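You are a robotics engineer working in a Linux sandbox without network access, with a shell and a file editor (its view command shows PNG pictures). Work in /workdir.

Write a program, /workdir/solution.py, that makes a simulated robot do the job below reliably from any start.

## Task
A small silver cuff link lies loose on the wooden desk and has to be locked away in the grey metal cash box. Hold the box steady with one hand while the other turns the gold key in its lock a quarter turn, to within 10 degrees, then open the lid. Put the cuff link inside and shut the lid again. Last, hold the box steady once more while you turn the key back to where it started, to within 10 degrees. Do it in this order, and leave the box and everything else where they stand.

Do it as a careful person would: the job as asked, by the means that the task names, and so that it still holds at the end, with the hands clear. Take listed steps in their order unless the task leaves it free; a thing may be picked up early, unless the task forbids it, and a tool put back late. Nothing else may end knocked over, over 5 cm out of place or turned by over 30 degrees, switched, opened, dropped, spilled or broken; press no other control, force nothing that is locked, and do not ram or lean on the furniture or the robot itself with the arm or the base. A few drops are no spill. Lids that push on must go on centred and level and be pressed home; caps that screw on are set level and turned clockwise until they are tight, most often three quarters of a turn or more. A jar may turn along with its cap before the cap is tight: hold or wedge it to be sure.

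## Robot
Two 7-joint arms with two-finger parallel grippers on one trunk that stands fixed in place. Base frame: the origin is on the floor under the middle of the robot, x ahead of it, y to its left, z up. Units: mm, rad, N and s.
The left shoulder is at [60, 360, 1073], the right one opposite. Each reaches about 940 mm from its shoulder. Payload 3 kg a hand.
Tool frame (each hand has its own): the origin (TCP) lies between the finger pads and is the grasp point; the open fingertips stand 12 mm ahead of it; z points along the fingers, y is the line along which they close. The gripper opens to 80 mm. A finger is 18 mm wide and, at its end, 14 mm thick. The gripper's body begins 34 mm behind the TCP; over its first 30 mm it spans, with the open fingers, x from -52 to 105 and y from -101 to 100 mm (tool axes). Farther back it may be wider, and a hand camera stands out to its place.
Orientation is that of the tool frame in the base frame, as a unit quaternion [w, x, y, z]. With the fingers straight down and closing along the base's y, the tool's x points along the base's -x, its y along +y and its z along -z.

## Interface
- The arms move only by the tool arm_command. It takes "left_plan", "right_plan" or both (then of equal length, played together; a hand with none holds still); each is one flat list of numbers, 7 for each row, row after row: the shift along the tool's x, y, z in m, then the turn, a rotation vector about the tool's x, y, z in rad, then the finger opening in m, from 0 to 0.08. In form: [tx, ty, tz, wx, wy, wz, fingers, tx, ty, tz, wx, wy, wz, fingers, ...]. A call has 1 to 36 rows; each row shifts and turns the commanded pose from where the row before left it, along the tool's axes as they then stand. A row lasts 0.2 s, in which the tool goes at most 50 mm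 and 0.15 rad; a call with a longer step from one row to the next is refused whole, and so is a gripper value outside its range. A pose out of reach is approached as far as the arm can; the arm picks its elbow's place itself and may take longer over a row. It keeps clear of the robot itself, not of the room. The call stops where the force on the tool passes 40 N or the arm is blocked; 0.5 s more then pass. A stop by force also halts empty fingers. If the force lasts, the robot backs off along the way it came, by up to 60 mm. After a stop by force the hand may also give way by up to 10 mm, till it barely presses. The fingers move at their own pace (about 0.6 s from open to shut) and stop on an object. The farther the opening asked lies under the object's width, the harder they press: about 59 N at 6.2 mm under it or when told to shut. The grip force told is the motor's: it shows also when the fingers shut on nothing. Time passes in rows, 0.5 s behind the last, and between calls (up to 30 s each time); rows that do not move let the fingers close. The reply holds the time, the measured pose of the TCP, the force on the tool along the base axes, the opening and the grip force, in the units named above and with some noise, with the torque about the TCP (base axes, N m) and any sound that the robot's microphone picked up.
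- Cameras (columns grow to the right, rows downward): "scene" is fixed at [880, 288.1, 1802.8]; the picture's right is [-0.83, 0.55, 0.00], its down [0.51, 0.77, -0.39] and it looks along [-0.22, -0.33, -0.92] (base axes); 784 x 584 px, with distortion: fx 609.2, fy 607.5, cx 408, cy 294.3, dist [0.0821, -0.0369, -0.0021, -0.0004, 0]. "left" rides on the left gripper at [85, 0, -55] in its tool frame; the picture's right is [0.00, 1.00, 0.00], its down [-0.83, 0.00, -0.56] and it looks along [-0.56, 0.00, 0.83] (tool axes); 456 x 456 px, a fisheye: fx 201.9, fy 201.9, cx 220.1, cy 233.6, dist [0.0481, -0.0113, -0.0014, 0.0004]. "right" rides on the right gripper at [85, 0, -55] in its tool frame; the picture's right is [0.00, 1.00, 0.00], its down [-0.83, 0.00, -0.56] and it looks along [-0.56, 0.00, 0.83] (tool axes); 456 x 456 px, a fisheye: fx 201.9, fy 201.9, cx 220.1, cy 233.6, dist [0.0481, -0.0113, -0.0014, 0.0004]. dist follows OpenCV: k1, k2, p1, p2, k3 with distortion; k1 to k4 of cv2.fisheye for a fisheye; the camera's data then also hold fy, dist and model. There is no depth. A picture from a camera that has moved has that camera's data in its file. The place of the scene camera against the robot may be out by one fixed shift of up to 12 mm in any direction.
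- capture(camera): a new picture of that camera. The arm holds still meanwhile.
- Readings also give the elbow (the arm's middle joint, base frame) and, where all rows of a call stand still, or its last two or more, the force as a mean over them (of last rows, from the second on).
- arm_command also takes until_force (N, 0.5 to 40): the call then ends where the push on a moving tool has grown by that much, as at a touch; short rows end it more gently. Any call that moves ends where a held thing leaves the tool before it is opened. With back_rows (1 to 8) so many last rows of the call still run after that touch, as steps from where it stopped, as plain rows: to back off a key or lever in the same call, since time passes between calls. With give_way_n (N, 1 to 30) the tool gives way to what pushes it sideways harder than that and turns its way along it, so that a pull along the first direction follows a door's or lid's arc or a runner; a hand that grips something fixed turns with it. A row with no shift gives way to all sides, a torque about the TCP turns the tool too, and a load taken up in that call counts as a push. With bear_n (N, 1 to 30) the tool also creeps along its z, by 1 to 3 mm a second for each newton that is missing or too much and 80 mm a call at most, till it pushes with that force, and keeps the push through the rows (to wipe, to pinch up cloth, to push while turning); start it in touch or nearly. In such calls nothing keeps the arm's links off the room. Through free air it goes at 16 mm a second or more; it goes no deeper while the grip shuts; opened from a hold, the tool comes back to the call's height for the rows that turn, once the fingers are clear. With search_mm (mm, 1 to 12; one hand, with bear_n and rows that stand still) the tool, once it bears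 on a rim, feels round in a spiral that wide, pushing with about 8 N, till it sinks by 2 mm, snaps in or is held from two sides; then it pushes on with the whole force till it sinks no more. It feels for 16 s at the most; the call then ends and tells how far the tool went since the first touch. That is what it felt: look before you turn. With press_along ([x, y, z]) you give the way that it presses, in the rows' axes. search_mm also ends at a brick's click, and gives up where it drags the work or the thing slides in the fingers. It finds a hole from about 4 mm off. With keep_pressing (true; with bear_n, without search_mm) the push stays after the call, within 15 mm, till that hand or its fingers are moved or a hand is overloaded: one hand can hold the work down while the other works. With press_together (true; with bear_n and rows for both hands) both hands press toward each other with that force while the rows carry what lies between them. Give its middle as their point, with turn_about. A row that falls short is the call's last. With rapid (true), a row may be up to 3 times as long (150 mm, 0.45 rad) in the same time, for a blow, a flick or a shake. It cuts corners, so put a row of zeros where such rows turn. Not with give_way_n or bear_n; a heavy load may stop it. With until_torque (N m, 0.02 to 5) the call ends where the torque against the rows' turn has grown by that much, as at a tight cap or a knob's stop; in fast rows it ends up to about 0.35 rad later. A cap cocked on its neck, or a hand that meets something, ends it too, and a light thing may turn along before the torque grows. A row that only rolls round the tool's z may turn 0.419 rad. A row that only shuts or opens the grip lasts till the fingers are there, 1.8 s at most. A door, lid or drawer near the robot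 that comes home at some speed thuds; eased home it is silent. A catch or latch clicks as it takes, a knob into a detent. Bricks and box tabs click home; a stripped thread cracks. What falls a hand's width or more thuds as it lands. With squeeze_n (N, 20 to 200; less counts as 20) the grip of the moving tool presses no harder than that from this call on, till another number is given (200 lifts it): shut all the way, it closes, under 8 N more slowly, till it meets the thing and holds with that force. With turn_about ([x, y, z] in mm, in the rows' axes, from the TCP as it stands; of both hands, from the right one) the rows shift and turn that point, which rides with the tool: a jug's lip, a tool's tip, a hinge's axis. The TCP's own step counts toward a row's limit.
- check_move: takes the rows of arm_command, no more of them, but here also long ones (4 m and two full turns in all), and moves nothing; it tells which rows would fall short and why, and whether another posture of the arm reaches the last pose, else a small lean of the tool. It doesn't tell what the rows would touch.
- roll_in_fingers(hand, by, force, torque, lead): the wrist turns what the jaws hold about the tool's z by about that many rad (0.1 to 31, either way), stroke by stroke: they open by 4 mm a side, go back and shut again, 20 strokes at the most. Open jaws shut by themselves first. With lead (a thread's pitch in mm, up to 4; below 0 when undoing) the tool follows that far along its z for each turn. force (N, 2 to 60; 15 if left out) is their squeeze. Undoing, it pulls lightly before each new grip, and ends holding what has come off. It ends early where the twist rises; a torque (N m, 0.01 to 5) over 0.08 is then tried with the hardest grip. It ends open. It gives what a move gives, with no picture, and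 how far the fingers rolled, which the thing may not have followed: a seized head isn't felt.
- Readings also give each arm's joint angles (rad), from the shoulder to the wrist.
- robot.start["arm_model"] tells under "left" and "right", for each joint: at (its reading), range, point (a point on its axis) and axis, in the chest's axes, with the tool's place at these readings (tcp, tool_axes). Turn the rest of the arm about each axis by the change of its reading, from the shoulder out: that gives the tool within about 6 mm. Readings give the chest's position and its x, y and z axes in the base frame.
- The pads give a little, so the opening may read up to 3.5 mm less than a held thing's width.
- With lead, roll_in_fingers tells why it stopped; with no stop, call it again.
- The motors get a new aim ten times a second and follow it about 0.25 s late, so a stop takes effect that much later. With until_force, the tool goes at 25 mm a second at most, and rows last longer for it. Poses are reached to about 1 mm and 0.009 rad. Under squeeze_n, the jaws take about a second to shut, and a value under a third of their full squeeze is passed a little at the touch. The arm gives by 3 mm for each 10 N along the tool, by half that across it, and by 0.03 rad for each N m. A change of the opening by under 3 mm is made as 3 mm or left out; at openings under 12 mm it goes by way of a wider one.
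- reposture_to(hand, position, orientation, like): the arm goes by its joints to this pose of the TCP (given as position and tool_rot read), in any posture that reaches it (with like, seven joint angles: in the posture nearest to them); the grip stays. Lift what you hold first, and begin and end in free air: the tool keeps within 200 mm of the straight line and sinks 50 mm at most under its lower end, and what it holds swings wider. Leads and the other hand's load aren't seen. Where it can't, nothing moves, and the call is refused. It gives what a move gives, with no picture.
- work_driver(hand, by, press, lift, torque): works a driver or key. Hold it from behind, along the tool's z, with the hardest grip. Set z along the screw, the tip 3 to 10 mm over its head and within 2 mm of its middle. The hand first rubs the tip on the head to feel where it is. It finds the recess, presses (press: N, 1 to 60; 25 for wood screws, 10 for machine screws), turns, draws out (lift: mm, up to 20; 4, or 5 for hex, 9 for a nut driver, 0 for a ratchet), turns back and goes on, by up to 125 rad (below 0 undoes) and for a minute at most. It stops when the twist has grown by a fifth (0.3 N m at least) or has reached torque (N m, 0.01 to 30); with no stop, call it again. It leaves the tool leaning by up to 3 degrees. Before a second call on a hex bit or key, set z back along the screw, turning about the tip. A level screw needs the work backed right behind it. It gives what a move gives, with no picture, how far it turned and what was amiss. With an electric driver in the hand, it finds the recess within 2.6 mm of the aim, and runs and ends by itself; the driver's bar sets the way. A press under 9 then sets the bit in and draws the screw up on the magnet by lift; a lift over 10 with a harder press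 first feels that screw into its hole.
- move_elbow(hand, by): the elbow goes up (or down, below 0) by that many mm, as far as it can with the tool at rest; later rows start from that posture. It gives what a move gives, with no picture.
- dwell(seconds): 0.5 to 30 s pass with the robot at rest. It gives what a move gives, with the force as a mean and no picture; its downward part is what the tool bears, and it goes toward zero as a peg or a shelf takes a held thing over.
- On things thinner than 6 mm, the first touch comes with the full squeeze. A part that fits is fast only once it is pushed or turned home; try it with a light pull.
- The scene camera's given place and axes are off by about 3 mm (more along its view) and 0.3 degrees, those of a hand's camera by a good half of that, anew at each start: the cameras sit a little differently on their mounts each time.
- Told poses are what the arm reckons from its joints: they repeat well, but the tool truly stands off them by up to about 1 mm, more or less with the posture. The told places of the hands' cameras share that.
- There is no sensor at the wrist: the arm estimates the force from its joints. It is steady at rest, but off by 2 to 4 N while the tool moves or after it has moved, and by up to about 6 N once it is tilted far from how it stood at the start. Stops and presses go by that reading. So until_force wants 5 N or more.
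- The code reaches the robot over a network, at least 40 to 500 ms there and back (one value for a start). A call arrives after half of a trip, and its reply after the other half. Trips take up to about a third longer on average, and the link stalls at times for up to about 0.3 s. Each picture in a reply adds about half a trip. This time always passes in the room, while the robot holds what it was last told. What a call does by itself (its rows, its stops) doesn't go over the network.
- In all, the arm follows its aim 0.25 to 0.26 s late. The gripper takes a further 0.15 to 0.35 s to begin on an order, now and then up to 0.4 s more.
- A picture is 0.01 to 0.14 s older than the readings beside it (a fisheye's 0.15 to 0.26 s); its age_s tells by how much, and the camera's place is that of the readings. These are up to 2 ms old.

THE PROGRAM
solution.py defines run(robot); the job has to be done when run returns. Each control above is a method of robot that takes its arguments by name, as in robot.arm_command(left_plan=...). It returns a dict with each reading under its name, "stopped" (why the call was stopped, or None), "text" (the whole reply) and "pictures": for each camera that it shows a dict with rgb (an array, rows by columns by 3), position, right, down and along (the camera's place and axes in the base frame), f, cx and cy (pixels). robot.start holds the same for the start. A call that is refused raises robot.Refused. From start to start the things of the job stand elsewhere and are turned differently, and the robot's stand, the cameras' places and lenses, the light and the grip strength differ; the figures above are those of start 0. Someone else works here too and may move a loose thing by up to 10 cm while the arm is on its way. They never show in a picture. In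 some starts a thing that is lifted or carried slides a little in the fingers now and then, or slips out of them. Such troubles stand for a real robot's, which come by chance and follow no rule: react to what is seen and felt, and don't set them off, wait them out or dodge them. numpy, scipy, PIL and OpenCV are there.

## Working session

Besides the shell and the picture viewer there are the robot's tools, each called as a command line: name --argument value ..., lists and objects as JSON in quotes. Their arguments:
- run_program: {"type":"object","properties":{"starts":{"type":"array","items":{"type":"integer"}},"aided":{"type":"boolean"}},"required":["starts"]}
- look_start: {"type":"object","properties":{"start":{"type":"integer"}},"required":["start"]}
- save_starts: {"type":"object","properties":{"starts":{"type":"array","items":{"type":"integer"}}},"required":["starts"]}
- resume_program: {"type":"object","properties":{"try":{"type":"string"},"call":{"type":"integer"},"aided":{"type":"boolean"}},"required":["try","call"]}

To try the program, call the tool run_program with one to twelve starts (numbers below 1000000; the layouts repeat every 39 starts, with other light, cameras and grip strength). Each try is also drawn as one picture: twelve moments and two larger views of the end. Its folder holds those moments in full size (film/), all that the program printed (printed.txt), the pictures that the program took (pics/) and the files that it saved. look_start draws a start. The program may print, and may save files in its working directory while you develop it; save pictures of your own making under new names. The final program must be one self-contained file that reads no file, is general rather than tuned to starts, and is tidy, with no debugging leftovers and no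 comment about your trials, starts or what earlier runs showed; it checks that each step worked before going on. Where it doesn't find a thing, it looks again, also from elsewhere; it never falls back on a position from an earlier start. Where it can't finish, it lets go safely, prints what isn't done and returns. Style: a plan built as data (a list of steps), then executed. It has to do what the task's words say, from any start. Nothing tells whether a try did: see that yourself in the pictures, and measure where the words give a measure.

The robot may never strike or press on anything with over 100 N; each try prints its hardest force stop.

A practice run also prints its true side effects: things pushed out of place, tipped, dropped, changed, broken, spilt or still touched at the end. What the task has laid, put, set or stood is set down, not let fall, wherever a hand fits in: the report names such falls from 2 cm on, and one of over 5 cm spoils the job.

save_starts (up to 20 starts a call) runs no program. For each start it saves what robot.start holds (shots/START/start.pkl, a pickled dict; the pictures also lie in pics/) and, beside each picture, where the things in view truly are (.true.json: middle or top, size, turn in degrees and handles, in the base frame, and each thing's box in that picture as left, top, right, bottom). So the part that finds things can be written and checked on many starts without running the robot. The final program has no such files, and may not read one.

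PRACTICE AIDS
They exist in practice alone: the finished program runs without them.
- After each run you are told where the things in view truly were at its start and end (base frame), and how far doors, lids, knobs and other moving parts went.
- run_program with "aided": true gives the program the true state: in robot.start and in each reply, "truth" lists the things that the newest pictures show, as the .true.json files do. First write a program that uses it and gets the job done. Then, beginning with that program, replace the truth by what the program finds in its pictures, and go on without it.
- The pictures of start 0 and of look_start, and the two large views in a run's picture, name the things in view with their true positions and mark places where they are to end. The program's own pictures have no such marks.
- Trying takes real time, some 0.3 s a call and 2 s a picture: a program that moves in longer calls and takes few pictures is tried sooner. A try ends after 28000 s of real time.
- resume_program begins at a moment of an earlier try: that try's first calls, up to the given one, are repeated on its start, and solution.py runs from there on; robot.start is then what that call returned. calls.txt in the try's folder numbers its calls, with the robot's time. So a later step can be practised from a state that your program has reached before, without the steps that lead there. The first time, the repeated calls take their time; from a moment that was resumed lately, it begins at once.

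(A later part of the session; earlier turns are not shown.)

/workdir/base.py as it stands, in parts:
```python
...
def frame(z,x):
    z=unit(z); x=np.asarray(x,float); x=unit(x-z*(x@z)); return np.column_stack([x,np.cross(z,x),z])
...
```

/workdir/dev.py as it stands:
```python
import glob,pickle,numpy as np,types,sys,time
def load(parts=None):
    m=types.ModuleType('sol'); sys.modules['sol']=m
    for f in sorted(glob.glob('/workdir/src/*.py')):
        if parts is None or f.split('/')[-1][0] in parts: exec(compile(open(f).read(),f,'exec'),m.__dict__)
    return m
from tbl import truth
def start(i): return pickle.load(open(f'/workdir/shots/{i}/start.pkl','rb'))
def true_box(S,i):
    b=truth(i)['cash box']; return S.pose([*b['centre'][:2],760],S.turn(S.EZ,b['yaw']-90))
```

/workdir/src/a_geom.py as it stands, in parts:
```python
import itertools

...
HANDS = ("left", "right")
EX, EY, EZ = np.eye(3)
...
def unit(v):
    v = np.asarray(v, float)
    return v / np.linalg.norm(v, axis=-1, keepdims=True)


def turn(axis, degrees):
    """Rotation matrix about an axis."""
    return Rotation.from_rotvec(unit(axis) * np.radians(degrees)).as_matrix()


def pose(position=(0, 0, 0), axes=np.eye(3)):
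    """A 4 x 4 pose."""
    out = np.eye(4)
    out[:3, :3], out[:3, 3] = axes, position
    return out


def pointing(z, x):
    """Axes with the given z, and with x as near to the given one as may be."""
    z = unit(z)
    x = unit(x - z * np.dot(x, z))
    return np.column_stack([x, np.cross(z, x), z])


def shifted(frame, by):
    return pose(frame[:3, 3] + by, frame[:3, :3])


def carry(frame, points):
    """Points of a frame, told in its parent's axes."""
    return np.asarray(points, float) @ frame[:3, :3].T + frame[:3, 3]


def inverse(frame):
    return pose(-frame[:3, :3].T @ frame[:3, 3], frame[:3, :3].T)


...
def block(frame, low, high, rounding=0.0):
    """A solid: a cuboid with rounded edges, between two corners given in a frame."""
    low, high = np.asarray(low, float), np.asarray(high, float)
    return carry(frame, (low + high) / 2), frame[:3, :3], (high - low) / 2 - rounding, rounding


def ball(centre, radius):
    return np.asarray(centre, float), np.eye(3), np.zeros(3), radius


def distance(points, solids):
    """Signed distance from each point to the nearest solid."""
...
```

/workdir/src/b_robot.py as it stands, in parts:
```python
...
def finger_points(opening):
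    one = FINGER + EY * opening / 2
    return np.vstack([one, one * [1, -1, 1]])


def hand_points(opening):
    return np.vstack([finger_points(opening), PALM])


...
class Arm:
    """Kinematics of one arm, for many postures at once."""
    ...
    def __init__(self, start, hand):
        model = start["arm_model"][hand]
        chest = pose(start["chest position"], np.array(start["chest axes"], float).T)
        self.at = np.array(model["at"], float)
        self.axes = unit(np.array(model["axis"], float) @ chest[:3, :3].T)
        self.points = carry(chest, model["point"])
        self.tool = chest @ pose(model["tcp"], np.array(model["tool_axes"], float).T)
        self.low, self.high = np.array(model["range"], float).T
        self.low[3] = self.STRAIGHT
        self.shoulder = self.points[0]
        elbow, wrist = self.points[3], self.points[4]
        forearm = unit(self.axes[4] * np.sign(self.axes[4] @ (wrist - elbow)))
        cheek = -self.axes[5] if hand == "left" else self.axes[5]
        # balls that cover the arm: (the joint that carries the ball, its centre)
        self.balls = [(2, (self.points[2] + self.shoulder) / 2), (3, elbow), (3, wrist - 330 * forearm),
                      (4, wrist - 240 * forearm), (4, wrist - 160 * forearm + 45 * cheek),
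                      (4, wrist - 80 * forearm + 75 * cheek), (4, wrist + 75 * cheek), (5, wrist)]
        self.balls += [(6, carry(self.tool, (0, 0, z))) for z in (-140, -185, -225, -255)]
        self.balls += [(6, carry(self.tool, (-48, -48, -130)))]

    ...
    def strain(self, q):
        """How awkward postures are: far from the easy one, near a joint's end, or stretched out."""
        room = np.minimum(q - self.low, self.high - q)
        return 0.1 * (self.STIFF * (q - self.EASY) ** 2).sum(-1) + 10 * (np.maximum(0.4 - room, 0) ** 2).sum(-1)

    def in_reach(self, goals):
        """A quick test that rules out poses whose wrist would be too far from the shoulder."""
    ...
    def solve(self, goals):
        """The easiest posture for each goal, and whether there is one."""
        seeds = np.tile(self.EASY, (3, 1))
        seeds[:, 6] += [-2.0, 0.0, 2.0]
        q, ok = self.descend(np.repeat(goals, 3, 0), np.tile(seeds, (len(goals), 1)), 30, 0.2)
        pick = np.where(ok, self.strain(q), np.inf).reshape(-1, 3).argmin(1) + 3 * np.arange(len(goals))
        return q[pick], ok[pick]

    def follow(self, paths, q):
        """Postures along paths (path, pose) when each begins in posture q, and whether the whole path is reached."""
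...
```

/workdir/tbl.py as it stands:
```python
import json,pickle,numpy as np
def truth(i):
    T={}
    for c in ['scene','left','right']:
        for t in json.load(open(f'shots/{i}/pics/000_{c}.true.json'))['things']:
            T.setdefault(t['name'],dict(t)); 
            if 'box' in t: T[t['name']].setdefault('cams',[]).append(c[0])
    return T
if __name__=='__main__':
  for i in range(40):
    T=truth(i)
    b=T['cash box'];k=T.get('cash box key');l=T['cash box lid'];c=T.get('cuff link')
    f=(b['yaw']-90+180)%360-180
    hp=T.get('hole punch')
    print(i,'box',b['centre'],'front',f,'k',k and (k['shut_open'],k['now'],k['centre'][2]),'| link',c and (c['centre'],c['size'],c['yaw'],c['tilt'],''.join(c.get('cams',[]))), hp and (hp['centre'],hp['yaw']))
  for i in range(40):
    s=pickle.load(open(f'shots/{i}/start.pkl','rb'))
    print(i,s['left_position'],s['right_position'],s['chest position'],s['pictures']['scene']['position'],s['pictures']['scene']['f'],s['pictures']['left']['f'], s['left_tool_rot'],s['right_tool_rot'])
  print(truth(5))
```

View /workdir/start0/pics/000_scene.png

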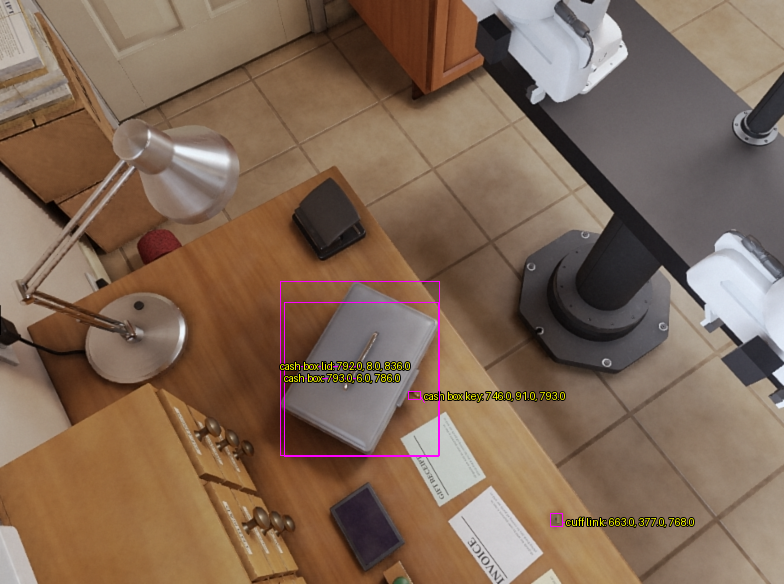

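```bash
cd /workdir; python3 -c "
from tbl import truth
for i in range(39):
    T=truth(i);b=T['cash box'];c=T.get('cuff link');hp=T.get('hole punch')
    f=(b['yaw']-90+180)%360-180
    print(i,b['centre'][:2],round(f),'link',c and c['centre'][:2],'punch',hp and hp['centre'][:2])
print(truth(0))
"; ls v | head -80
```

```text
0 [793.0, 6.0] 119 link [663.0, 377.0] punch None
1 [775.0, -13.0] -83 link [668.0, 479.0] punch [695.0, -280.0]
2 [848.0, -31.0] -178 link [635.0, 232.0] punch [695.0, -280.0]
3 [809.0, -27.0] -71 link [636.0, 118.0] punch [695.0, -280.0]
4 [707.0, 129.0] -171 link [625.0, 313.0] punch [695.0, -280.0]
5 [741.0, 14.0] -25 link [659.0, 454.0] punch [695.0, -280.0]
6 [723.0, 58.0] -87 link [697.0, 232.0] punch [695.0, -230.0]
7 [742.0, 19.0] 77 link [639.0, 507.0] punch [695.0, -230.0]
8 [823.0, 17.0] 104 link [638.0, 373.0] punch None
9 [831.0, 55.0] -131 link [699.0, 382.0] punch [695.0, -230.0]
10 [713.0, 4.0] -7 link [572.0, 300.0] punch None
11 [764.0, 24.0] 92 link [696.0, 385.0] punch [695.0, -280.0]
12 [841.0, 75.0] -94 link [624.0, 204.0] punch [695.0, -230.0]
13 [738.0, -11.0] -117 link [700.0, 441.0] punch None
14 [866.0, -5.0] 68 link [684.0, 196.0] punch [695.0, -280.0]
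15 [806.0, 1.0] -115 link [598.0, 362.0] punch [645.0, -280.0]
16 [750.0, 73.0] 20 link [680.0, 323.0] punch None
17 [820.0, -22.0] 96 link [581.0, 210.0] punch [645.0, -280.0]
18 [895.0, -44.0] 108 link [695.0, 121.0] punch [745.0, -280.0]
19 [848.0, -6.0] 162 link [635.0, 435.0] punch [695.0, -280.0]
20 [761.0, -65.0] 80 link [648.0, 227.0] punch [695.0, -280.0]
21 [755.0, -41.0] -106 link [672.0, 435.0] punch [695.0, -280.0]
22 [756.0, 36.0] -92 link [741.0, 167.0] punch [745.0, -280.0]
23 [792.0, -48.0] -98 link [742.0, 360.0] punch [745.0, -280.0]
24 [809.0, -11.0] 130 link [723.0, 448.0] punch [745.0, -280.0]
25 [657.0, -197.0] 149 link [795.0, 22.0] punch [435.0, -407.0]
26 [840.0, 38.0] 135 link [638.0, 160.0] punch None
27 [791.0, 97.0] 12 link [668.0, 236.0] punch None
28 [705.0, 8.0] 127 link [625.0, 473.0] punch None
29 [751.0, 4.0] 111 link [624.0, 221.0] punch [645.0, -280.0]
30 [678.0, 68.0] 151 link [587.0, 400.0] punch [645.0, -230.0]
31 [718.0, 48.0] -75 link [703.0, 518.0] punch [695.0, -230.0]
32 [664.0, 6.0] -151 link [638.0, 443.0] punch None
33 [857.0, -64.0] 81 link [682.0, 429.0] punch None
34 [733.0, 40.0] 39 link [702.0, 489.0] punch None
35 [748.0, 3.0] -108 link [661.0, 191.0] punch None
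36 [704.0, -29.0] -112 link [649.0, 153.0] punch [645.0, -280.0]
37 [831.0, 22.0] -87 link [597.0, 403.0] punch [645.0, -230.0]
38 [796.0, 59.0] -94 link [648.0, 479.0] punch None
{'cash box': {'name': 'cash box', 'centre': [793.0, 6.0, 786.0], 'size': [250.0, 168.0, 53.0], 'yaw': -151.0, 'tilt': 0, 'foot_top_z': [760.0, 813.0], 'box': [284, 302, 438, 456], 'cams': ['s', 'l', 'r']}, 'cash box key': {'name': 'cash box key', 'centre': [746.0, 91.0, 793.0], 'handles': [[744.0, 93.0, 793.0]], 'moves': 'turns', 'axis': [0.49, -0.87, 0.0], 'pivot': [754.0, 77.0, 793.0], 'now': 0.0, 'shut_open': [0.0, 90.0], 'box': [408, 391, 420, 399], 'cams': ['s']}, 'cash box lid': {'name': 'cash box lid', 'centre': [792.0, 8.0, 836.0], 'handles': [[751.0, 82.0, 820.0]], 'moves': 'turns', 'axis': [0.87, 0.49, 0.0], 'pivot': [835.0, -69.0, 814.0], 'now': -0.0, 'shut_open': [0.0, 105.0], 'box': [280, 281, 439, 455], 'cams': ['s', 'l', 'r']}, 'cuff link': {'name': 'cuff link', 'centre': [663.0, 377.0, 768.0], 'size': [19.0, 19.0, 17.0], 'yaw': -128.0, 'tilt': 0, 'foot_top_z': [760.0, 777.0], 'box': [550, 513, 562, 526], 'cams': ['s', 'r']}}
a.jpg
b.jpg
m0.jpg
m12.jpg
m24.jpg
m36.jpg
```

```bash
cd /workdir; python3 -c "
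import pickle,numpy as np,cv2
s=pickle.load(open('runs/003_start4/shots.pkl','rb'))
print([(i,x['tag'],x['cam']) for i,x in enumerate(s)])
ims=[x['pic']['rgb'] for x in s if x['cam']!='scene'][:12]
while len(ims)%4: ims.append(ims[0]*0)
im=np.vstack([np.hstack(ims[i:i+4]) for i in range(0,len(ims),4)])
cv2.imwrite('v/a.jpg',im[:,:,::-1],[1,88])
"
```

```text
[(0, 'a', 'left'), (1, 'b', 'left'), (2, 'c', 'left'), (3, 'd', 'left'), (4, 'e', 'left'), (5, 'f', 'left'), (6, 'g', 'left'), (7, 'h', 'left'), (8, 'i', 'left'), (9, 'j', 'left'), (10, 'k', 'scene')]
```

View /workdir/v/a.jpg

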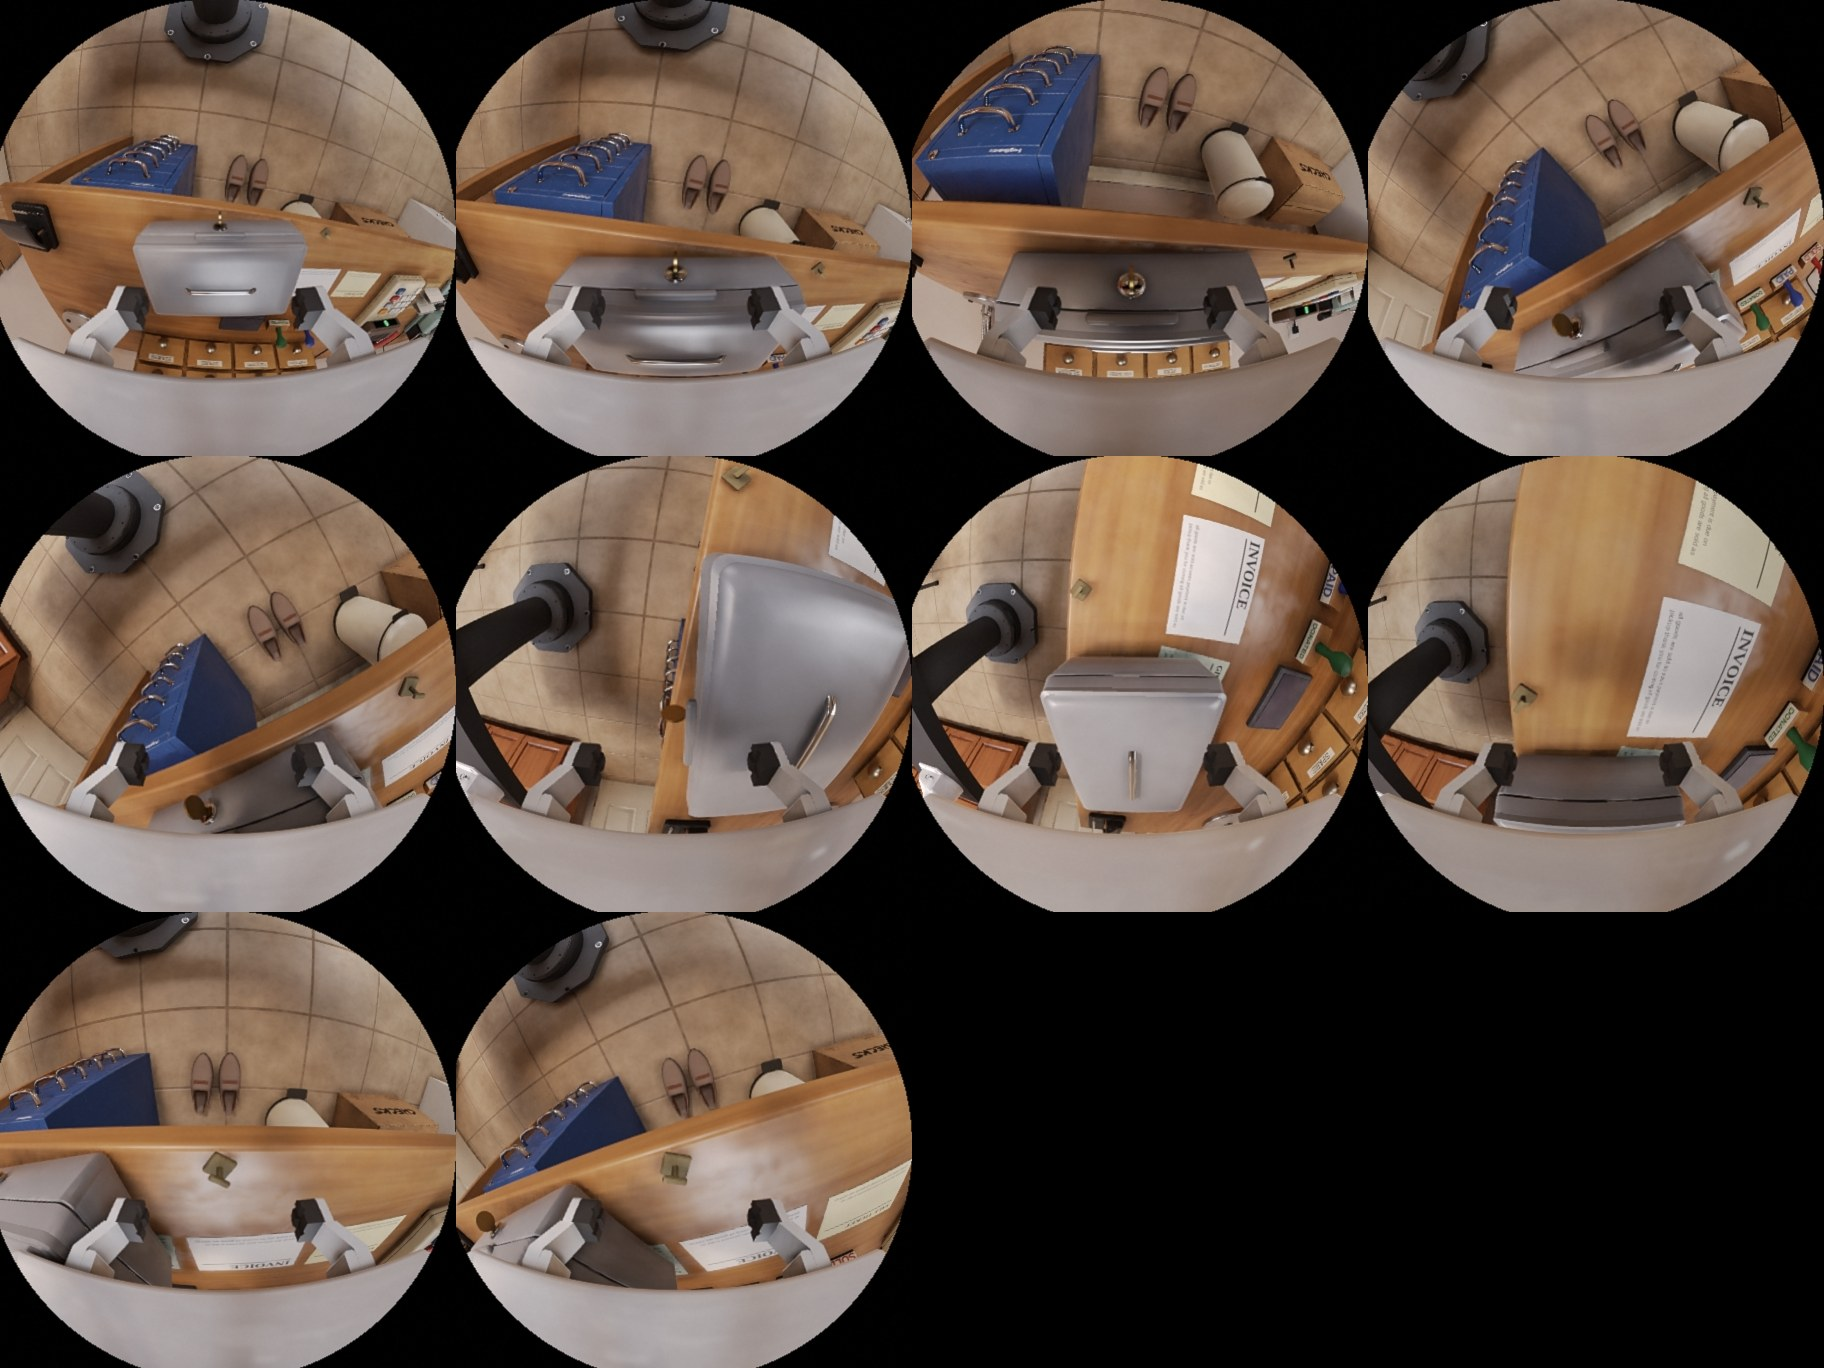

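```bash
cd /workdir; python3 - <<'E'
import re
s=open('src/b_robot.py').read()
s=s.replace('''        cheek = -self.axes[5] if hand == "left" else self.axes[5]
''','''        side = -1 if hand == "left" else 1
        cheek = side * self.axes[5]
''').replace("(-48, -48, -130)","(-48, -48 * side, -130)")
open('src/b_robot.py','w').write(s)
E
python3 - <<'E'
from dev import *
S=load()
from collections import Counter
print(Counter(n for i in range(39) for n in truth(i)))
st=start(0)
for h in S.HANDS:
    A=S.Arm(st,h); print(h,A.at,A.low,A.high)
    rng=np.random.default_rng(0)
    G=np.array([S.pose([rng.uniform(600,900),rng.uniform(-200,200),rng.uniform(790,900)],S.turn(S.EY,-rng.uniform(0,40))@S.turn(S.EZ,rng.uniform(0,360))@S.pointing(-S.EZ,-S.EX)) for _ in range(500)])
    t=time.time(); q,ok=A.solve(G); r=A.in_reach(G); print(time.time()-t,ok.mean(),r.mean(),(ok&~r).sum(),(r&~ok).sum()); print(np.round(q[ok][:4],2),np.round(A.strain(q[ok][:4]),2))
E
```

```text
Counter({'cash box': 39, 'cash box lid': 39, 'cuff link': 39, 'cash box key': 38, 'hole punch lever': 35, 'hole punch': 26, 'gift receipt card': 9, 'invoice card': 8, 'sale ticket card': 1})
left [ 0.03072 -0.39183  0.04608  2.15164  0.01815  1.38143  0.06981] [-2.86234 -1.72788 -2.86234  0.62    -2.86234 -0.57596 -3.64774] [2.86234 1.72788 2.86234 3.03687 2.86234 3.12414 2.07694]
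0.26594090461730957 0.734 0.736 0 1
[[ 0.34  0.5   0.    2.06 -0.19  0.39 -3.11]
 [ 0.84  0.75 -0.07  1.6  -0.55  0.53 -1.19]
 [ 0.37  0.49 -0.15  2.05 -0.3   0.15 -1.66]
 [ 0.59  1.19 -0.12  1.   -0.3   0.53 -2.19]] [0.04 0.04 0.03 0.04]
right [ 0.37001 -0.2412   0.16057  1.96402  0.03857  1.41581  0.52011] [-2.86234 -1.72788 -2.86234  0.62    -2.86234 -0.57596 -3.64774] [2.86234 1.72788 2.86234 3.03687 2.86234 3.12414 2.07694]
0.27446675300598145 0.736 0.738 0 1
[[ 0.36  1.12 -0.02  1.02  0.02  0.99  1.52]
 [ 0.28  1.11 -0.16  0.81  0.14  1.2   1.86]
 [ 0.71  0.92  0.02  1.28 -0.22  0.8  -1.79]
 [ 0.63  0.4  -0.33  2.3  -0.67  0.04 -2.85]] [0.04 0.8  0.02 0.09]
```

```bash
cd /workdir; python3 - <<'E'
from tbl import truth
for i in range(39):
    T=truth(i); print(i,T.get('hole punch lever',{}).get('pivot'),end='; ')
print(truth(1)['hole punch lever'],truth(1)['hole punch'])
print(truth(25)['hole punch lever'],truth(25)['hole punch'])
E
```

```text
0 None; 1 [724.0, -280.0, 794.0]; 2 [724.0, -280.0, 794.0]; 3 [724.0, -280.0, 794.0]; 4 [724.0, -280.0, 794.0]; 5 [724.0, -280.0, 794.0]; 6 [724.0, -230.0, 794.0]; 7 [724.0, -230.0, 794.0]; 8 [724.0, -230.0, 794.0]; 9 [724.0, -230.0, 794.0]; 10 [674.0, -280.0, 794.0]; 11 [724.0, -280.0, 794.0]; 12 [724.0, -230.0, 794.0]; 13 None; 14 [724.0, -280.0, 794.0]; 15 [674.0, -280.0, 794.0]; 16 [774.0, -230.0, 794.0]; 17 [674.0, -280.0, 794.0]; 18 [774.0, -280.0, 794.0]; 19 [724.0, -280.0, 794.0]; 20 [724.0, -280.0, 794.0]; 21 [724.0, -280.0, 794.0]; 22 [774.0, -280.0, 794.0]; 23 [774.0, -280.0, 794.0]; 24 [774.0, -280.0, 794.0]; 25 [455.0, -427.0, 794.0]; 26 [724.0, -230.0, 794.0]; 27 [774.0, -230.0, 794.0]; 28 None; 29 [674.0, -280.0, 794.0]; 30 [674.0, -230.0, 794.0]; 31 [724.0, -230.0, 794.0]; 32 [674.0, -280.0, 794.0]; 33 None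; 34 [724.0, -230.0, 794.0]; 35 [724.0, -230.0, 794.0]; 36 [674.0, -280.0, 794.0]; 37 [674.0, -230.0, 794.0]; 38 [724.0, -230.0, 794.0]; {'name': 'hole punch lever', 'centre': [685.0, -280.0, 818.0], 'handles': [[658.0, -280.0, 832.0]], 'moves': 'turns', 'axis': [0.0, -1.0, 0.0], 'pivot': [724.0, -280.0, 794.0], 'now': -0.0, 'shut_open': [0.0, 16.0], 'box': [427, 565, 493, 595], 'cams': ['s', 'l', 'r']} {'name': 'hole punch', 'centre': [695.0, -280.0, 779.0], 'size': [115.0, 105.0, 38.0], 'yaw': -90.0, 'tilt': 0, 'foot_top_z': [760.0, 798.0], 'box': [420, 559, 510, 595], 'cams': ['s', 'l', 'r']}
{'name': 'hole punch lever', 'centre': [428.0, -399.0, 818.0], 'handles': [[409.0, -381.0, 832.0]], 'moves': 'turns', 'axis': [-0.71, -0.71, 0.0], 'pivot': [455.0, -427.0, 794.0], 'now': -0.0, 'shut_open': [0.0, 16.0], 'box': [368, 193, 416, 242], 'cams': ['s', 'l', 'r']} {'name': 'hole punch', 'centre': [435.0, -407.0, 779.0], 'size': [115.0, 105.0, 38.0], 'yaw': -135.0, 'tilt': 0, 'foot_top_z': [760.0, 798.0], 'box': [358, 197, 419, 259], 'cams': ['s', 'l', 'r']}
```

```bash
cd /workdir; cat > src/c_box.py <<'E'


# ---------------------------------------------------------------- the cash box
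# Box frame: the origin is on the desk under the box's middle, x points out of the front, z up.

FRONT, SIDE, RIM, TOP = 81.0, 125.0, 53.0, 83.5
HINGE = np.array([-88.0, 0.0, 54.0])
TAB_LOW, TAB_HIGH = np.array([FRONT, -35.0, 56.0]), np.array([90.0, 35.0, 65.0])
BAR_HALF, BAR_LONG, BAR_TOP = 4.0, 54.0, 92.0
KEY = np.array([98.0, 0.0, 33.0])       # the middle of the key's round bow
BOW, BOW_THICK = 11.0, 3.0
LID_STOP = 105.0


def lid_frame(angle):
    """The lid in the box frame."""
    axes = turn(-EY, angle)
    return pose(HINGE - axes @ HINGE, axes)


def key_way(angle):
    """The direction from the key's axis, by the angle from upright in the unlocking sense."""
    angle = np.radians(angle)
    return np.stack([0 * angle, np.sin(angle), np.cos(angle)], -1)


def body_solids(box):
    return [block(box, (-FRONT, -SIDE, -10), (FRONT, SIDE, RIM), 3), block(box, (FRONT, -10, 23), (85, 10, 43))]


def lid_solids(box, angle):
    lid = box @ lid_frame(angle)
    return [block(lid, (-FRONT, -SIDE, RIM + 1), (FRONT, SIDE, TOP), 5), block(lid, TAB_LOW, TAB_HIGH),
            block(lid, (-BAR_HALF, -BAR_LONG, TOP - 5), (BAR_HALF, BAR_LONG, BAR_TOP), 3)]


def box_solids(box, angle=0.0):
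    return body_solids(box) + lid_solids(box, angle) + [ball(carry(box, KEY), BOW)]


def desk_solid(box):
    return block(box, (-2000, -2000, -500), (2000, 2000, 0))


class Stroke:
    """One fingertip pushes one half of the key's bow round to a stop, while the hand keeps its orientation.

    There is no room above the desk to roll the whole hand through a quarter turn. Angles are told from the
    finger's own direction: up to SWITCH the tip's leading edge pushes, from there on its trailing edge.
    """

    LEVER = 9.2
    SWITCH = 58.0

    def __init__(self, roll, lean, flip, finger, sense):
        self.roll, self.lean, self.finger, self.sense = roll, lean, finger, sense
        self.axes = turn(-EX, roll) @ turn(EY, lean) @ pointing(-EZ, flip * EX)
        self.begin = -roll if sense > 0 else roll - 90 if roll > 0 else roll + 90
        self.end = self.begin + 90
        split = self.begin < self.SWITCH - 10 and self.end > self.SWITCH + 10
        self.legs = ([(0, self.begin, self.SWITCH), (1, self.SWITCH, self.end)] if split
                     else [(int(self.end > self.SWITCH + 10), self.begin, self.end)])

    def edge(self, trailing, opening=WIDE_OPEN):
        """The pushing edge of the fingertip, from the TCP."""
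        across = self.finger * (opening + FINGER_THICK) / 2 + self.sense * (1 - 2 * trailing) * FINGER_THICK / 2
        inward = -self.axes[:, 0] * np.sign(self.axes[0, 0])
        return across * key_way(self.roll + 90) + FINGER_TIP * self.axes[:, 2] + 4 * inward

    def push(self, trailing, angle):
        """The direction in which the finger presses on the bow."""
        return key_way(self.roll + self.sense * (np.maximum(angle, 90 * trailing) + 90))

    def contact(self, trailing, angle):
        """Where that edge has to be, from the key's middle, for the bow to stand at an angle."""
        angle = np.asarray(angle, float)
        slant = np.radians(angle - 90 * trailing)[..., None]
        out = key_way(self.roll + self.sense * 90 * trailing)
        ahead = key_way(self.roll + self.sense * 90 * (trailing + 1))
        on_face = self.LEVER * (np.cos(slant) * out + np.sin(slant) * ahead)
        overlap = BOW - self.LEVER + np.minimum(-4 * slant, 1.5)
        on_rim = (BOW * np.cos(slant) - overlap) * out + BOW * np.sin(slant) * ahead
        return np.where(slant < 0, on_rim, on_face) - BOW_THICK / 2 * self.push(trailing, angle)

    def tool(self, trailing, angle, back=0.0, up=0.0):
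        """The tool in the box frame: at the contact, or backed off it, or drawn up along the fingers."""
        edge = KEY + self.contact(trailing, angle) - back * self.push(trailing, angle)
        return pose(edge - self.edge(trailing) - up * self.axes[:, 2], self.axes)

    def outline(self):
        """A few poses that stand for the whole stroke, the first of them clear of the box."""
        (trailing, begin, _), poses = self.legs[0], []
        for leg, a, b in self.legs:
            poses += [self.tool(leg, a, 3), self.tool(leg, (a + b) / 2), self.tool(leg, b)]
        return [self.tool(trailing, begin, 3, 45)] + (poses * 2)[:6]
E
cat > src/e_plan.py <<'E'


# ---------------------------------------------------------------- choosing how to stand

Way = collections.namedtuple("Way", "cost hand path postures opening detail")


def penalty(gap, want):
    """A cost that grows as a gap falls short of the wanted one."""
    return (np.maximum(want - gap, 0) / want) ** 2


def hand_gap(paths, opening, solids, points=None):
    """The least gap between the hand and some solids, for each path of tool poses."""
    points = hand_points(opening) if points is None else points
    cloud = points @ paths[..., :3, :3].swapaxes(-1, -2) + paths[..., None, :3, 3]
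    gaps = solids(cloud) if callable(solids) else distance(cloud, solids)
    return gaps.reshape(len(paths), -1).min(1)


class Planner:
    """Finds postures that reach, and that keep clear of the box, the desk, the room and the other arm."""

    def __init__(self, arms, room):
        self.arms, self.room = arms, room

    def ways(self, hand, paths, opening, costs, details, solids, most=250):
        """Those paths that an arm can follow, the best first."""
        arm = self.arms[hand]
        keep = np.flatnonzero(arm.in_reach(paths).all(1))
        if len(keep):
            gap = hand_gap(paths[keep], opening, self.room)
            costs = np.array(costs, float)
            costs[keep] += 3 * penalty(gap, 30)
            keep = keep[gap > 4]
            keep = keep[np.argsort(costs[keep])][:most]
        if not len(keep):
            return []
        first, ok = arm.solve(paths[keep, 0])
        postures, good = arm.follow(paths[keep], first)
        centres = arm.centres(postures.reshape(-1, 7))
        to_room = (self.room(centres) - arm.RADII).reshape(len(keep), -1).min(1)
        to_box = (distance(centres, solids) - arm.RADII).reshape(len(keep), -1).min(1)
        costs = costs[keep] + arm.strain(postures).max(1) + 3 * penalty(to_room, 35) + 2 * penalty(to_box, 20)
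        good &= ok & (to_room > 4) & (to_box > 4)
        return [Way(costs[i], hand, paths[keep[i]], postures[i], opening, details[keep[i]])
                for i in np.argsort(costs) if good[i]]

    def apart(self, way, others):
        """The least gap between an arm that follows a way and the other arm at the end of each of its ways."""
        arm, other = self.arms[way.hand], self.arms[others[0].hand]
        ends = np.array([o.path[-1:] for o in others])
        theirs = other.centres(np.array([o.postures[-1] for o in others]))
        solids = [s for q, tool in zip(way.postures, way.path) for s in arm.solids(q, tool)]
        return np.minimum(hand_gap(ends, others[0].opening, solids), (distance(theirs, solids) - other.RADII).min(1))

    def best_pair(self, ways, others, tries=40):
        """The cheapest way and other arm's way that keep apart."""
        best = (np.inf, None, None)
        for way in ways[:tries] if others else []:
            if way.cost + others[0].cost >= best[0]:
                break
            gaps = self.apart(way, others)
            costs = np.where(gaps > 6, way.cost + np.array([o.cost for o in others]) + 3 * penalty(gaps, 30), np.inf)
            if costs.min() < best[0]:
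                best = (costs.min(), way, others[costs.argmin()])
        return best

    def holds(self, hand, box):
        """Ways to press the shut fingers down on the lid."""
        outward = unit((box[:3, 3] - self.arms[hand].shoulder) * [1, 1, 0]) @ box[:3, :3]
        paths, costs = [], []
        for x, y, tilt, heading, spin in itertools.product(
                (-55, -25, 25, 50), (-90, -45, 0, 45, 90), (0, 15, 30, 45), (-50, 0, 50), range(0, 360, 45)):
            if tilt or not heading:
                axes = turn(np.cross(turn(EZ, heading) @ outward, EZ), tilt) @ pointing(-EZ, turn(EZ, spin) @ EX)
                touch = pose((x, y, TOP - (finger_points(0) @ axes[2]).min()), axes)
                paths.append([shifted(touch, 45 * EZ), touch])
                costs.append((60 - x) / 150 + abs(y) / 200 + (tilt / 60) ** 2)
        paths, costs = np.array(paths), np.array(costs)
        clear = hand_gap(paths, 0, box_solids(np.eye(4)), PALM) > 8
        clear &= hand_gap(paths, 0, lid_solids(np.eye(4), 0)[2:], finger_points(0)) > 6
        return self.ways(hand, box @ paths[clear], 0, costs[clear], costs[clear], box_solids(box), 900)

    def key_ways(self, hand, box, sense):
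        """Ways to push the key round."""
        rolls = range(-55, 66, 5) if sense > 0 else [*range(-45, 0, 5), *range(40, 66, 5)]
        strokes = [Stroke(*choice, sense) for choice in itertools.product(rolls, range(0, 26, 5), (-1, 1), (-1, 1))]
        paths = np.array([s.outline() for s in strokes])
        here = np.eye(4)
        gaps = hand_gap(paths, WIDE_OPEN, body_solids(here) + lid_solids(here, 0) + [desk_solid(here)])
        costs = 2 * penalty(gaps, 6) + np.array([(s.lean / 15) ** 2 + max(-s.begin - 30, 0) / 30 for s in strokes])
        keep = np.flatnonzero(gaps > 2.5)
        return self.ways(hand, box @ paths[keep], WIDE_OPEN, costs[keep], [strokes[i] for i in keep],
                         box_solids(box) + [desk_solid(box)])

    def key(self, box, sense):
        """The way for the hand at the key and the way for the hand that steadies the box."""
        pairs = []
        for hand, other in (HANDS, HANDS[::-1]):
            ways = self.key_ways(hand, box, sense)
            pairs.append(self.best_pair(ways, self.holds(other, box) if ways else []))
        return min(pairs, key=lambda pair: pair[0])[1:]
E
sed -i 's/^import itertools/import collections\nimport itertools/' src/a_geom.py
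cat > trueroom.py <<'E'
def true_room_solids(S,pivot):
    import numpy as np
    if pivot is None: pivot=[724,-280]
    F=S.pose([pivot[0],pivot[1],760],S.turn(S.EZ,-45 if pivot[0]<600 else 0))@S.pose([-724,280,0])
    b=lambda lo,hi,r=0:S.block(F,lo,hi,r)
    return [b((640,-335,-10),(750,-225,72),8),b((1012,-55,-10),(1300,490,290)),b((1020,-350,-10),(1180,-190,30)),
      b((800,-335,280),(940,-200,456),50),b((920,-290,30),(1200,-250,500)) if 0 else b((940,-290,380),(1200,-250,500)),b((882,165,-10),(958,275,14)),b((895,295,-10),(945,515,80)),b((720,600,-10),(950,780,120))]
def true_room(S,pivot):
    sol=true_room_solids(S,pivot)
    return lambda P:S.distance(P,sol)
E
cat >> dev.py <<'E'
from trueroom import *
def planner(S,i):
    st=start(i); return S.Planner({h:S.Arm(st,h) for h in S.HANDS},true_room(S,truth(i).get('hole punch lever',{}).get('pivot')))
def front(i): return round((truth(i)['cash box']['yaw']+90)%360-180)
E
cat > t_key.py <<'E'
from dev import *
S=load()
for i in map(int,sys.argv[1:]) if sys.argv[1:] else range(39):
    P=planner(S,i); B=true_box(S,i); t=time.time(); out=f'{i:2} x{B[0,3]:.0f} f{front(i):4}'
    for sense in (1,-1):
        k,h=P.key(B,sense)
        if k is None: out+=f' | NONE {[len(P.key_ways(x,B,sense)) for x in S.HANDS]}'; continue
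        s=k.detail; H=S.inverse(B)@h.path[-1]
        out+=f' | {k.hand[0]} r{s.roll:3} l{s.lean:2} f{s.finger:2} cam{np.sign(s.axes[0,0]):2.0f} c{k.cost:.1f} hold{H[0,3]:4.0f},{H[1,3]:4.0f} t{np.degrees(np.arccos(-H[2,2])):2.0f} c{h.cost:.1f} g{P.apart(k,[h])[0]:.0f}'
    print(out,f'{time.time()-t:.0f}s',flush=True)
E
python3 t_key.py
```

```text
 0 x793 f 119 | l r  0 l 5 f-1 cam 1 c0.3 hold -25,   0 t30 c0.9 g30 | l r-30 l15 f-1 cam 1 c1.0 hold  25,   0 t30 c0.5 g24 25s
 1 x775 f -83 | r r-20 l 5 f-1 cam 1 c0.4 hold -55,   0 t15 c0.8 g30 | r r -5 l10 f 1 cam-1 c0.5 hold -55,   0 t15 c0.8 g43 14s
 2 x848 f-178 | r r  5 l 5 f-1 cam-1 c0.5 hold  25, -90 t30 c1.0 g28 | l r -5 l10 f 1 cam-1 c0.5 hold  25,  90 t15 c0.9 g22 20s
 3 x809 f -71 | r r-40 l10 f-1 cam 1 c1.3 hold -55,   0 t15 c0.8 g32 | r r-35 l10 f-1 cam-1 c1.2 hold -55,   0 t15 c0.8 g31 4s
 4 x707 f-171 | r r 10 l10 f-1 cam-1 c0.5 hold  25, -90 t15 c0.8 g31 | l r -5 l10 f 1 cam-1 c0.5 hold  50,  90 t15 c0.6 g28 38s
 5 x741 f -25 | NONE [0, 0] | NONE [0, 0] 2s
 6 x723 f -87 | r r  0 l 5 f 1 cam 1 c0.3 hold -25,   0 t30 c0.9 g29 | r r -5 l10 f 1 cam-1 c0.6 hold  50,  90 t30 c0.8 g30 29s
 7 x742 f  77 | l r 10 l 5 f 1 cam 1 c0.3 hold -55,   0 t15 c0.8 g27 | l r -5 l10 f-1 cam-1 c0.5 hold -55,   0 t15 c0.8 g30 14s
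 8 x823 f 104 | l r 30 l10 f 1 cam 1 c0.6 hold  25,  45 t30 c0.7 g25 | l r-15 l15 f-1 cam 1 c1.0 hold  25,  45 t30 c0.7 g28 11s
 9 x831 f-131 | r r -5 l 5 f-1 cam 1 c0.3 hold -55, -45 t15 c1.1 g36 | r r-10 l10 f-1 cam 1 c0.8 hold -25, -45 t15 c0.9 g34 25s
10 x713 f  -7 | NONE [0, 0] | NONE [0, 0] 2s
11 x764 f  92 | l r  5 l 5 f 1 cam 1 c0.3 hold -25,  -0 t30 c0.8 g28 | l r -5 l10 f-1 cam-1 c0.6 hold -55,   0 t15 c0.8 g24 24s
12 x841 f -94 | r r -5 l10 f 1 cam 1 c0.6 hold -25,  -0 t30 c0.8 g46 | r r-30 l15 f-1 cam 1 c1.0 hold  25,   0 t30 c0.5 g22 9s
13 x738 f-117 | r r  0 l 5 f 1 cam 1 c0.3 hold -55,  -0 t15 c0.8 g29 | r r-30 l10 f-1 cam 1 c1.0 hold -55,  -0 t15 c0.8 g44 29s
14 x866 f  68 | l r 60 l10 f 1 cam-1 c2.7 hold -55,   0 t30 c1.0 g30 | l r 50 l10 f 1 cam-1 c1.4 hold -55,   0 t30 c1.0 g32 2s
15 x806 f-115 | r r  0 l 5 f 1 cam 1 c0.3 hold -25,   0 t30 c0.8 g31 | r r-10 l10 f-1 cam 1 c0.8 hold -25,   0 t30 c0.8 g47 23s
16 x750 f  20 | l r 60 l10 f 1 cam 1 c2.2 hold  25,   0 t30 c0.5 g26 | l r 50 l10 f 1 cam-1 c1.1 hold  25, -45 t30 c0.7 g30 4s
17 x820 f  96 | l r 30 l10 f 1 cam 1 c0.6 hold -55,   0 t15 c0.8 g33 | l r-10 l15 f-1 cam 1 c1.1 hold -55,   0 t15 c0.8 g28 14s
18 x895 f 108 | l r  5 l15 f-1 cam 1 c1.2 hold -25,  90 t15 c1.1 g27 | l r 40 l10 f 1 cam 1 c1.2 hold -25,  90 t15 c1.1 g33 4s
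19 x848 f 162 | l r-10 l 5 f 1 cam-1 c0.4 hold  25,  90 t15 c1.0 g28 | l r -5 l10 f 1 cam-1 c0.5 hold  50,  90 t15 c0.6 g31 17s
20 x761 f  80 | l r 30 l10 f 1 cam 1 c0.6 hold -25,   0 t15 c0.6 g27 | l r -5 l10 f-1 cam-1 c0.5 hold -55,  -0 t15 c0.8 g28 23s
21 x755 f-106 | r r-20 l 5 f-1 cam 1 c0.7 hold -55,   0 t15 c0.8 g51 | r r -5 l10 f 1 cam-1 c1.0 hold -55,   0 t15 c0.8 g40 28s
22 x756 f -92 | r r  0 l 5 f 1 cam 1 c0.3 hold -25,   0 t30 c0.8 g28 | r r -5 l10 f 1 cam-1 c0.6 hold -55,   0 t15 c0.8 g41 38s
23 x792 f -98 | r r-20 l 5 f-1 cam 1 c0.7 hold -25,   0 t30 c0.8 g31 | r r -5 l10 f 1 cam-1 c0.8 hold -25,   0 t30 c0.8 g33 8s
24 x809 f 130 | l r  0 l 5 f 1 cam 1 c0.3 hold  25,  90 t30 c1.0 g31 | l r-30 l10 f-1 cam 1 c0.9 hold -25,  45 t15 c0.9 g30 24s
25 x657 f 149 | l r-10 l 5 f 1 cam-1 c0.4 hold  25,  90 t15 c0.8 g30 | l r -5 l10 f 1 cam-1 c0.5 hold  50,  90 t15 c0.6 g32 36s
26 x840 f 135 | l r  0 l 5 f 1 cam 1 c0.3 hold  25,  90 t30 c1.0 g30 | l r-20 l10 f-1 cam 1 c0.9 hold  25,  90 t30 c1.0 g24 20s
27 x791 f  12 | NONE [0, 0] | NONE [0, 0] 2s
28 x705 f 127 | l r  0 l 5 f 1 cam 1 c0.3 hold -55,   0 t15 c0.8 g32 | l r-10 l10 f-1 cam 1 c0.8 hold -55,   0 t15 c0.8 g30 39s
29 x751 f 111 | l r  0 l 5 f-1 cam 1 c0.3 hold -55,   0 t15 c0.8 g33 | l r-30 l10 f-1 cam 1 c0.9 hold -25,   0 t15 c0.6 g31 31s
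Still running in the background as job /tmp/bash_jobs.1000/3e487795b71d (pid 2113).
```

```bash
cd /workdir; sleep 60; cat /tmp/bash_jobs.1000/3e487795b71d/rc; tail -9 /tmp/bash_jobs.1000/3e487795b71d/stdout; ls src
```

```text
0
30 x678 f 151 | l r  0 l10 f 1 cam 1 c0.5 hold -25,   0 t15 c0.6 g26 | l r -5 l10 f 1 cam-1 c0.7 hold  50,  90 t15 c0.6 g35 37s
31 x718 f -75 | r r-10 l 5 f 1 cam-1 c0.4 hold  25,  45 t30 c0.7 g28 | r r -5 l10 f 1 cam-1 c0.5 hold  25,  45 t30 c0.7 g39 36s
32 x664 f-151 | r r  0 l 5 f-1 cam 1 c0.3 hold -25, -45 t15 c0.9 g36 | l r -5 l10 f 1 cam-1 c0.5 hold  50,  90 t30 c0.8 g25 38s
33 x857 f  81 | l r 15 l15 f-1 cam-1 c1.4 hold -55,   0 t30 c1.0 g37 | l r 50 l10 f 1 cam-1 c0.9 hold -55,   0 t30 c1.0 g27 4s
34 x733 f  39 | l r  5 l10 f-1 cam-1 c0.5 hold -55,   0 t15 c0.8 g30 | l r 50 l10 f 1 cam-1 c0.9 hold  25, -90 t15 c0.8 g33 9s
35 x748 f-108 | r r-20 l 5 f-1 cam 1 c0.7 hold -55,  -0 t15 c0.8 g30 | r r-35 l10 f-1 cam-1 c1.0 hold -55,  -0 t15 c0.9 g29 25s
36 x704 f-112 | r r  0 l 5 f 1 cam 1 c0.5 hold -55,   0 t15 c0.8 g38 | r r-30 l10 f-1 cam-1 c1.0 hold -55,   0 t15 c0.9 g27 36s
37 x831 f -87 | r r-45 l10 f-1 cam 1 c0.9 hold -25,   0 t15 c0.6 g27 | r r-40 l10 f-1 cam-1 c1.0 hold -55,   0 t15 c1.0 g30 5s
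38 x796 f -94 | r r  0 l 5 f 1 cam 1 c0.3 hold -25,   0 t30 c0.8 g27 | r r-20 l10 f-1 cam 1 c0.9 hold -25,   0 t15 c0.6 g31 21s
a_geom.py
b_robot.py
c_box.py
e_plan.py
```

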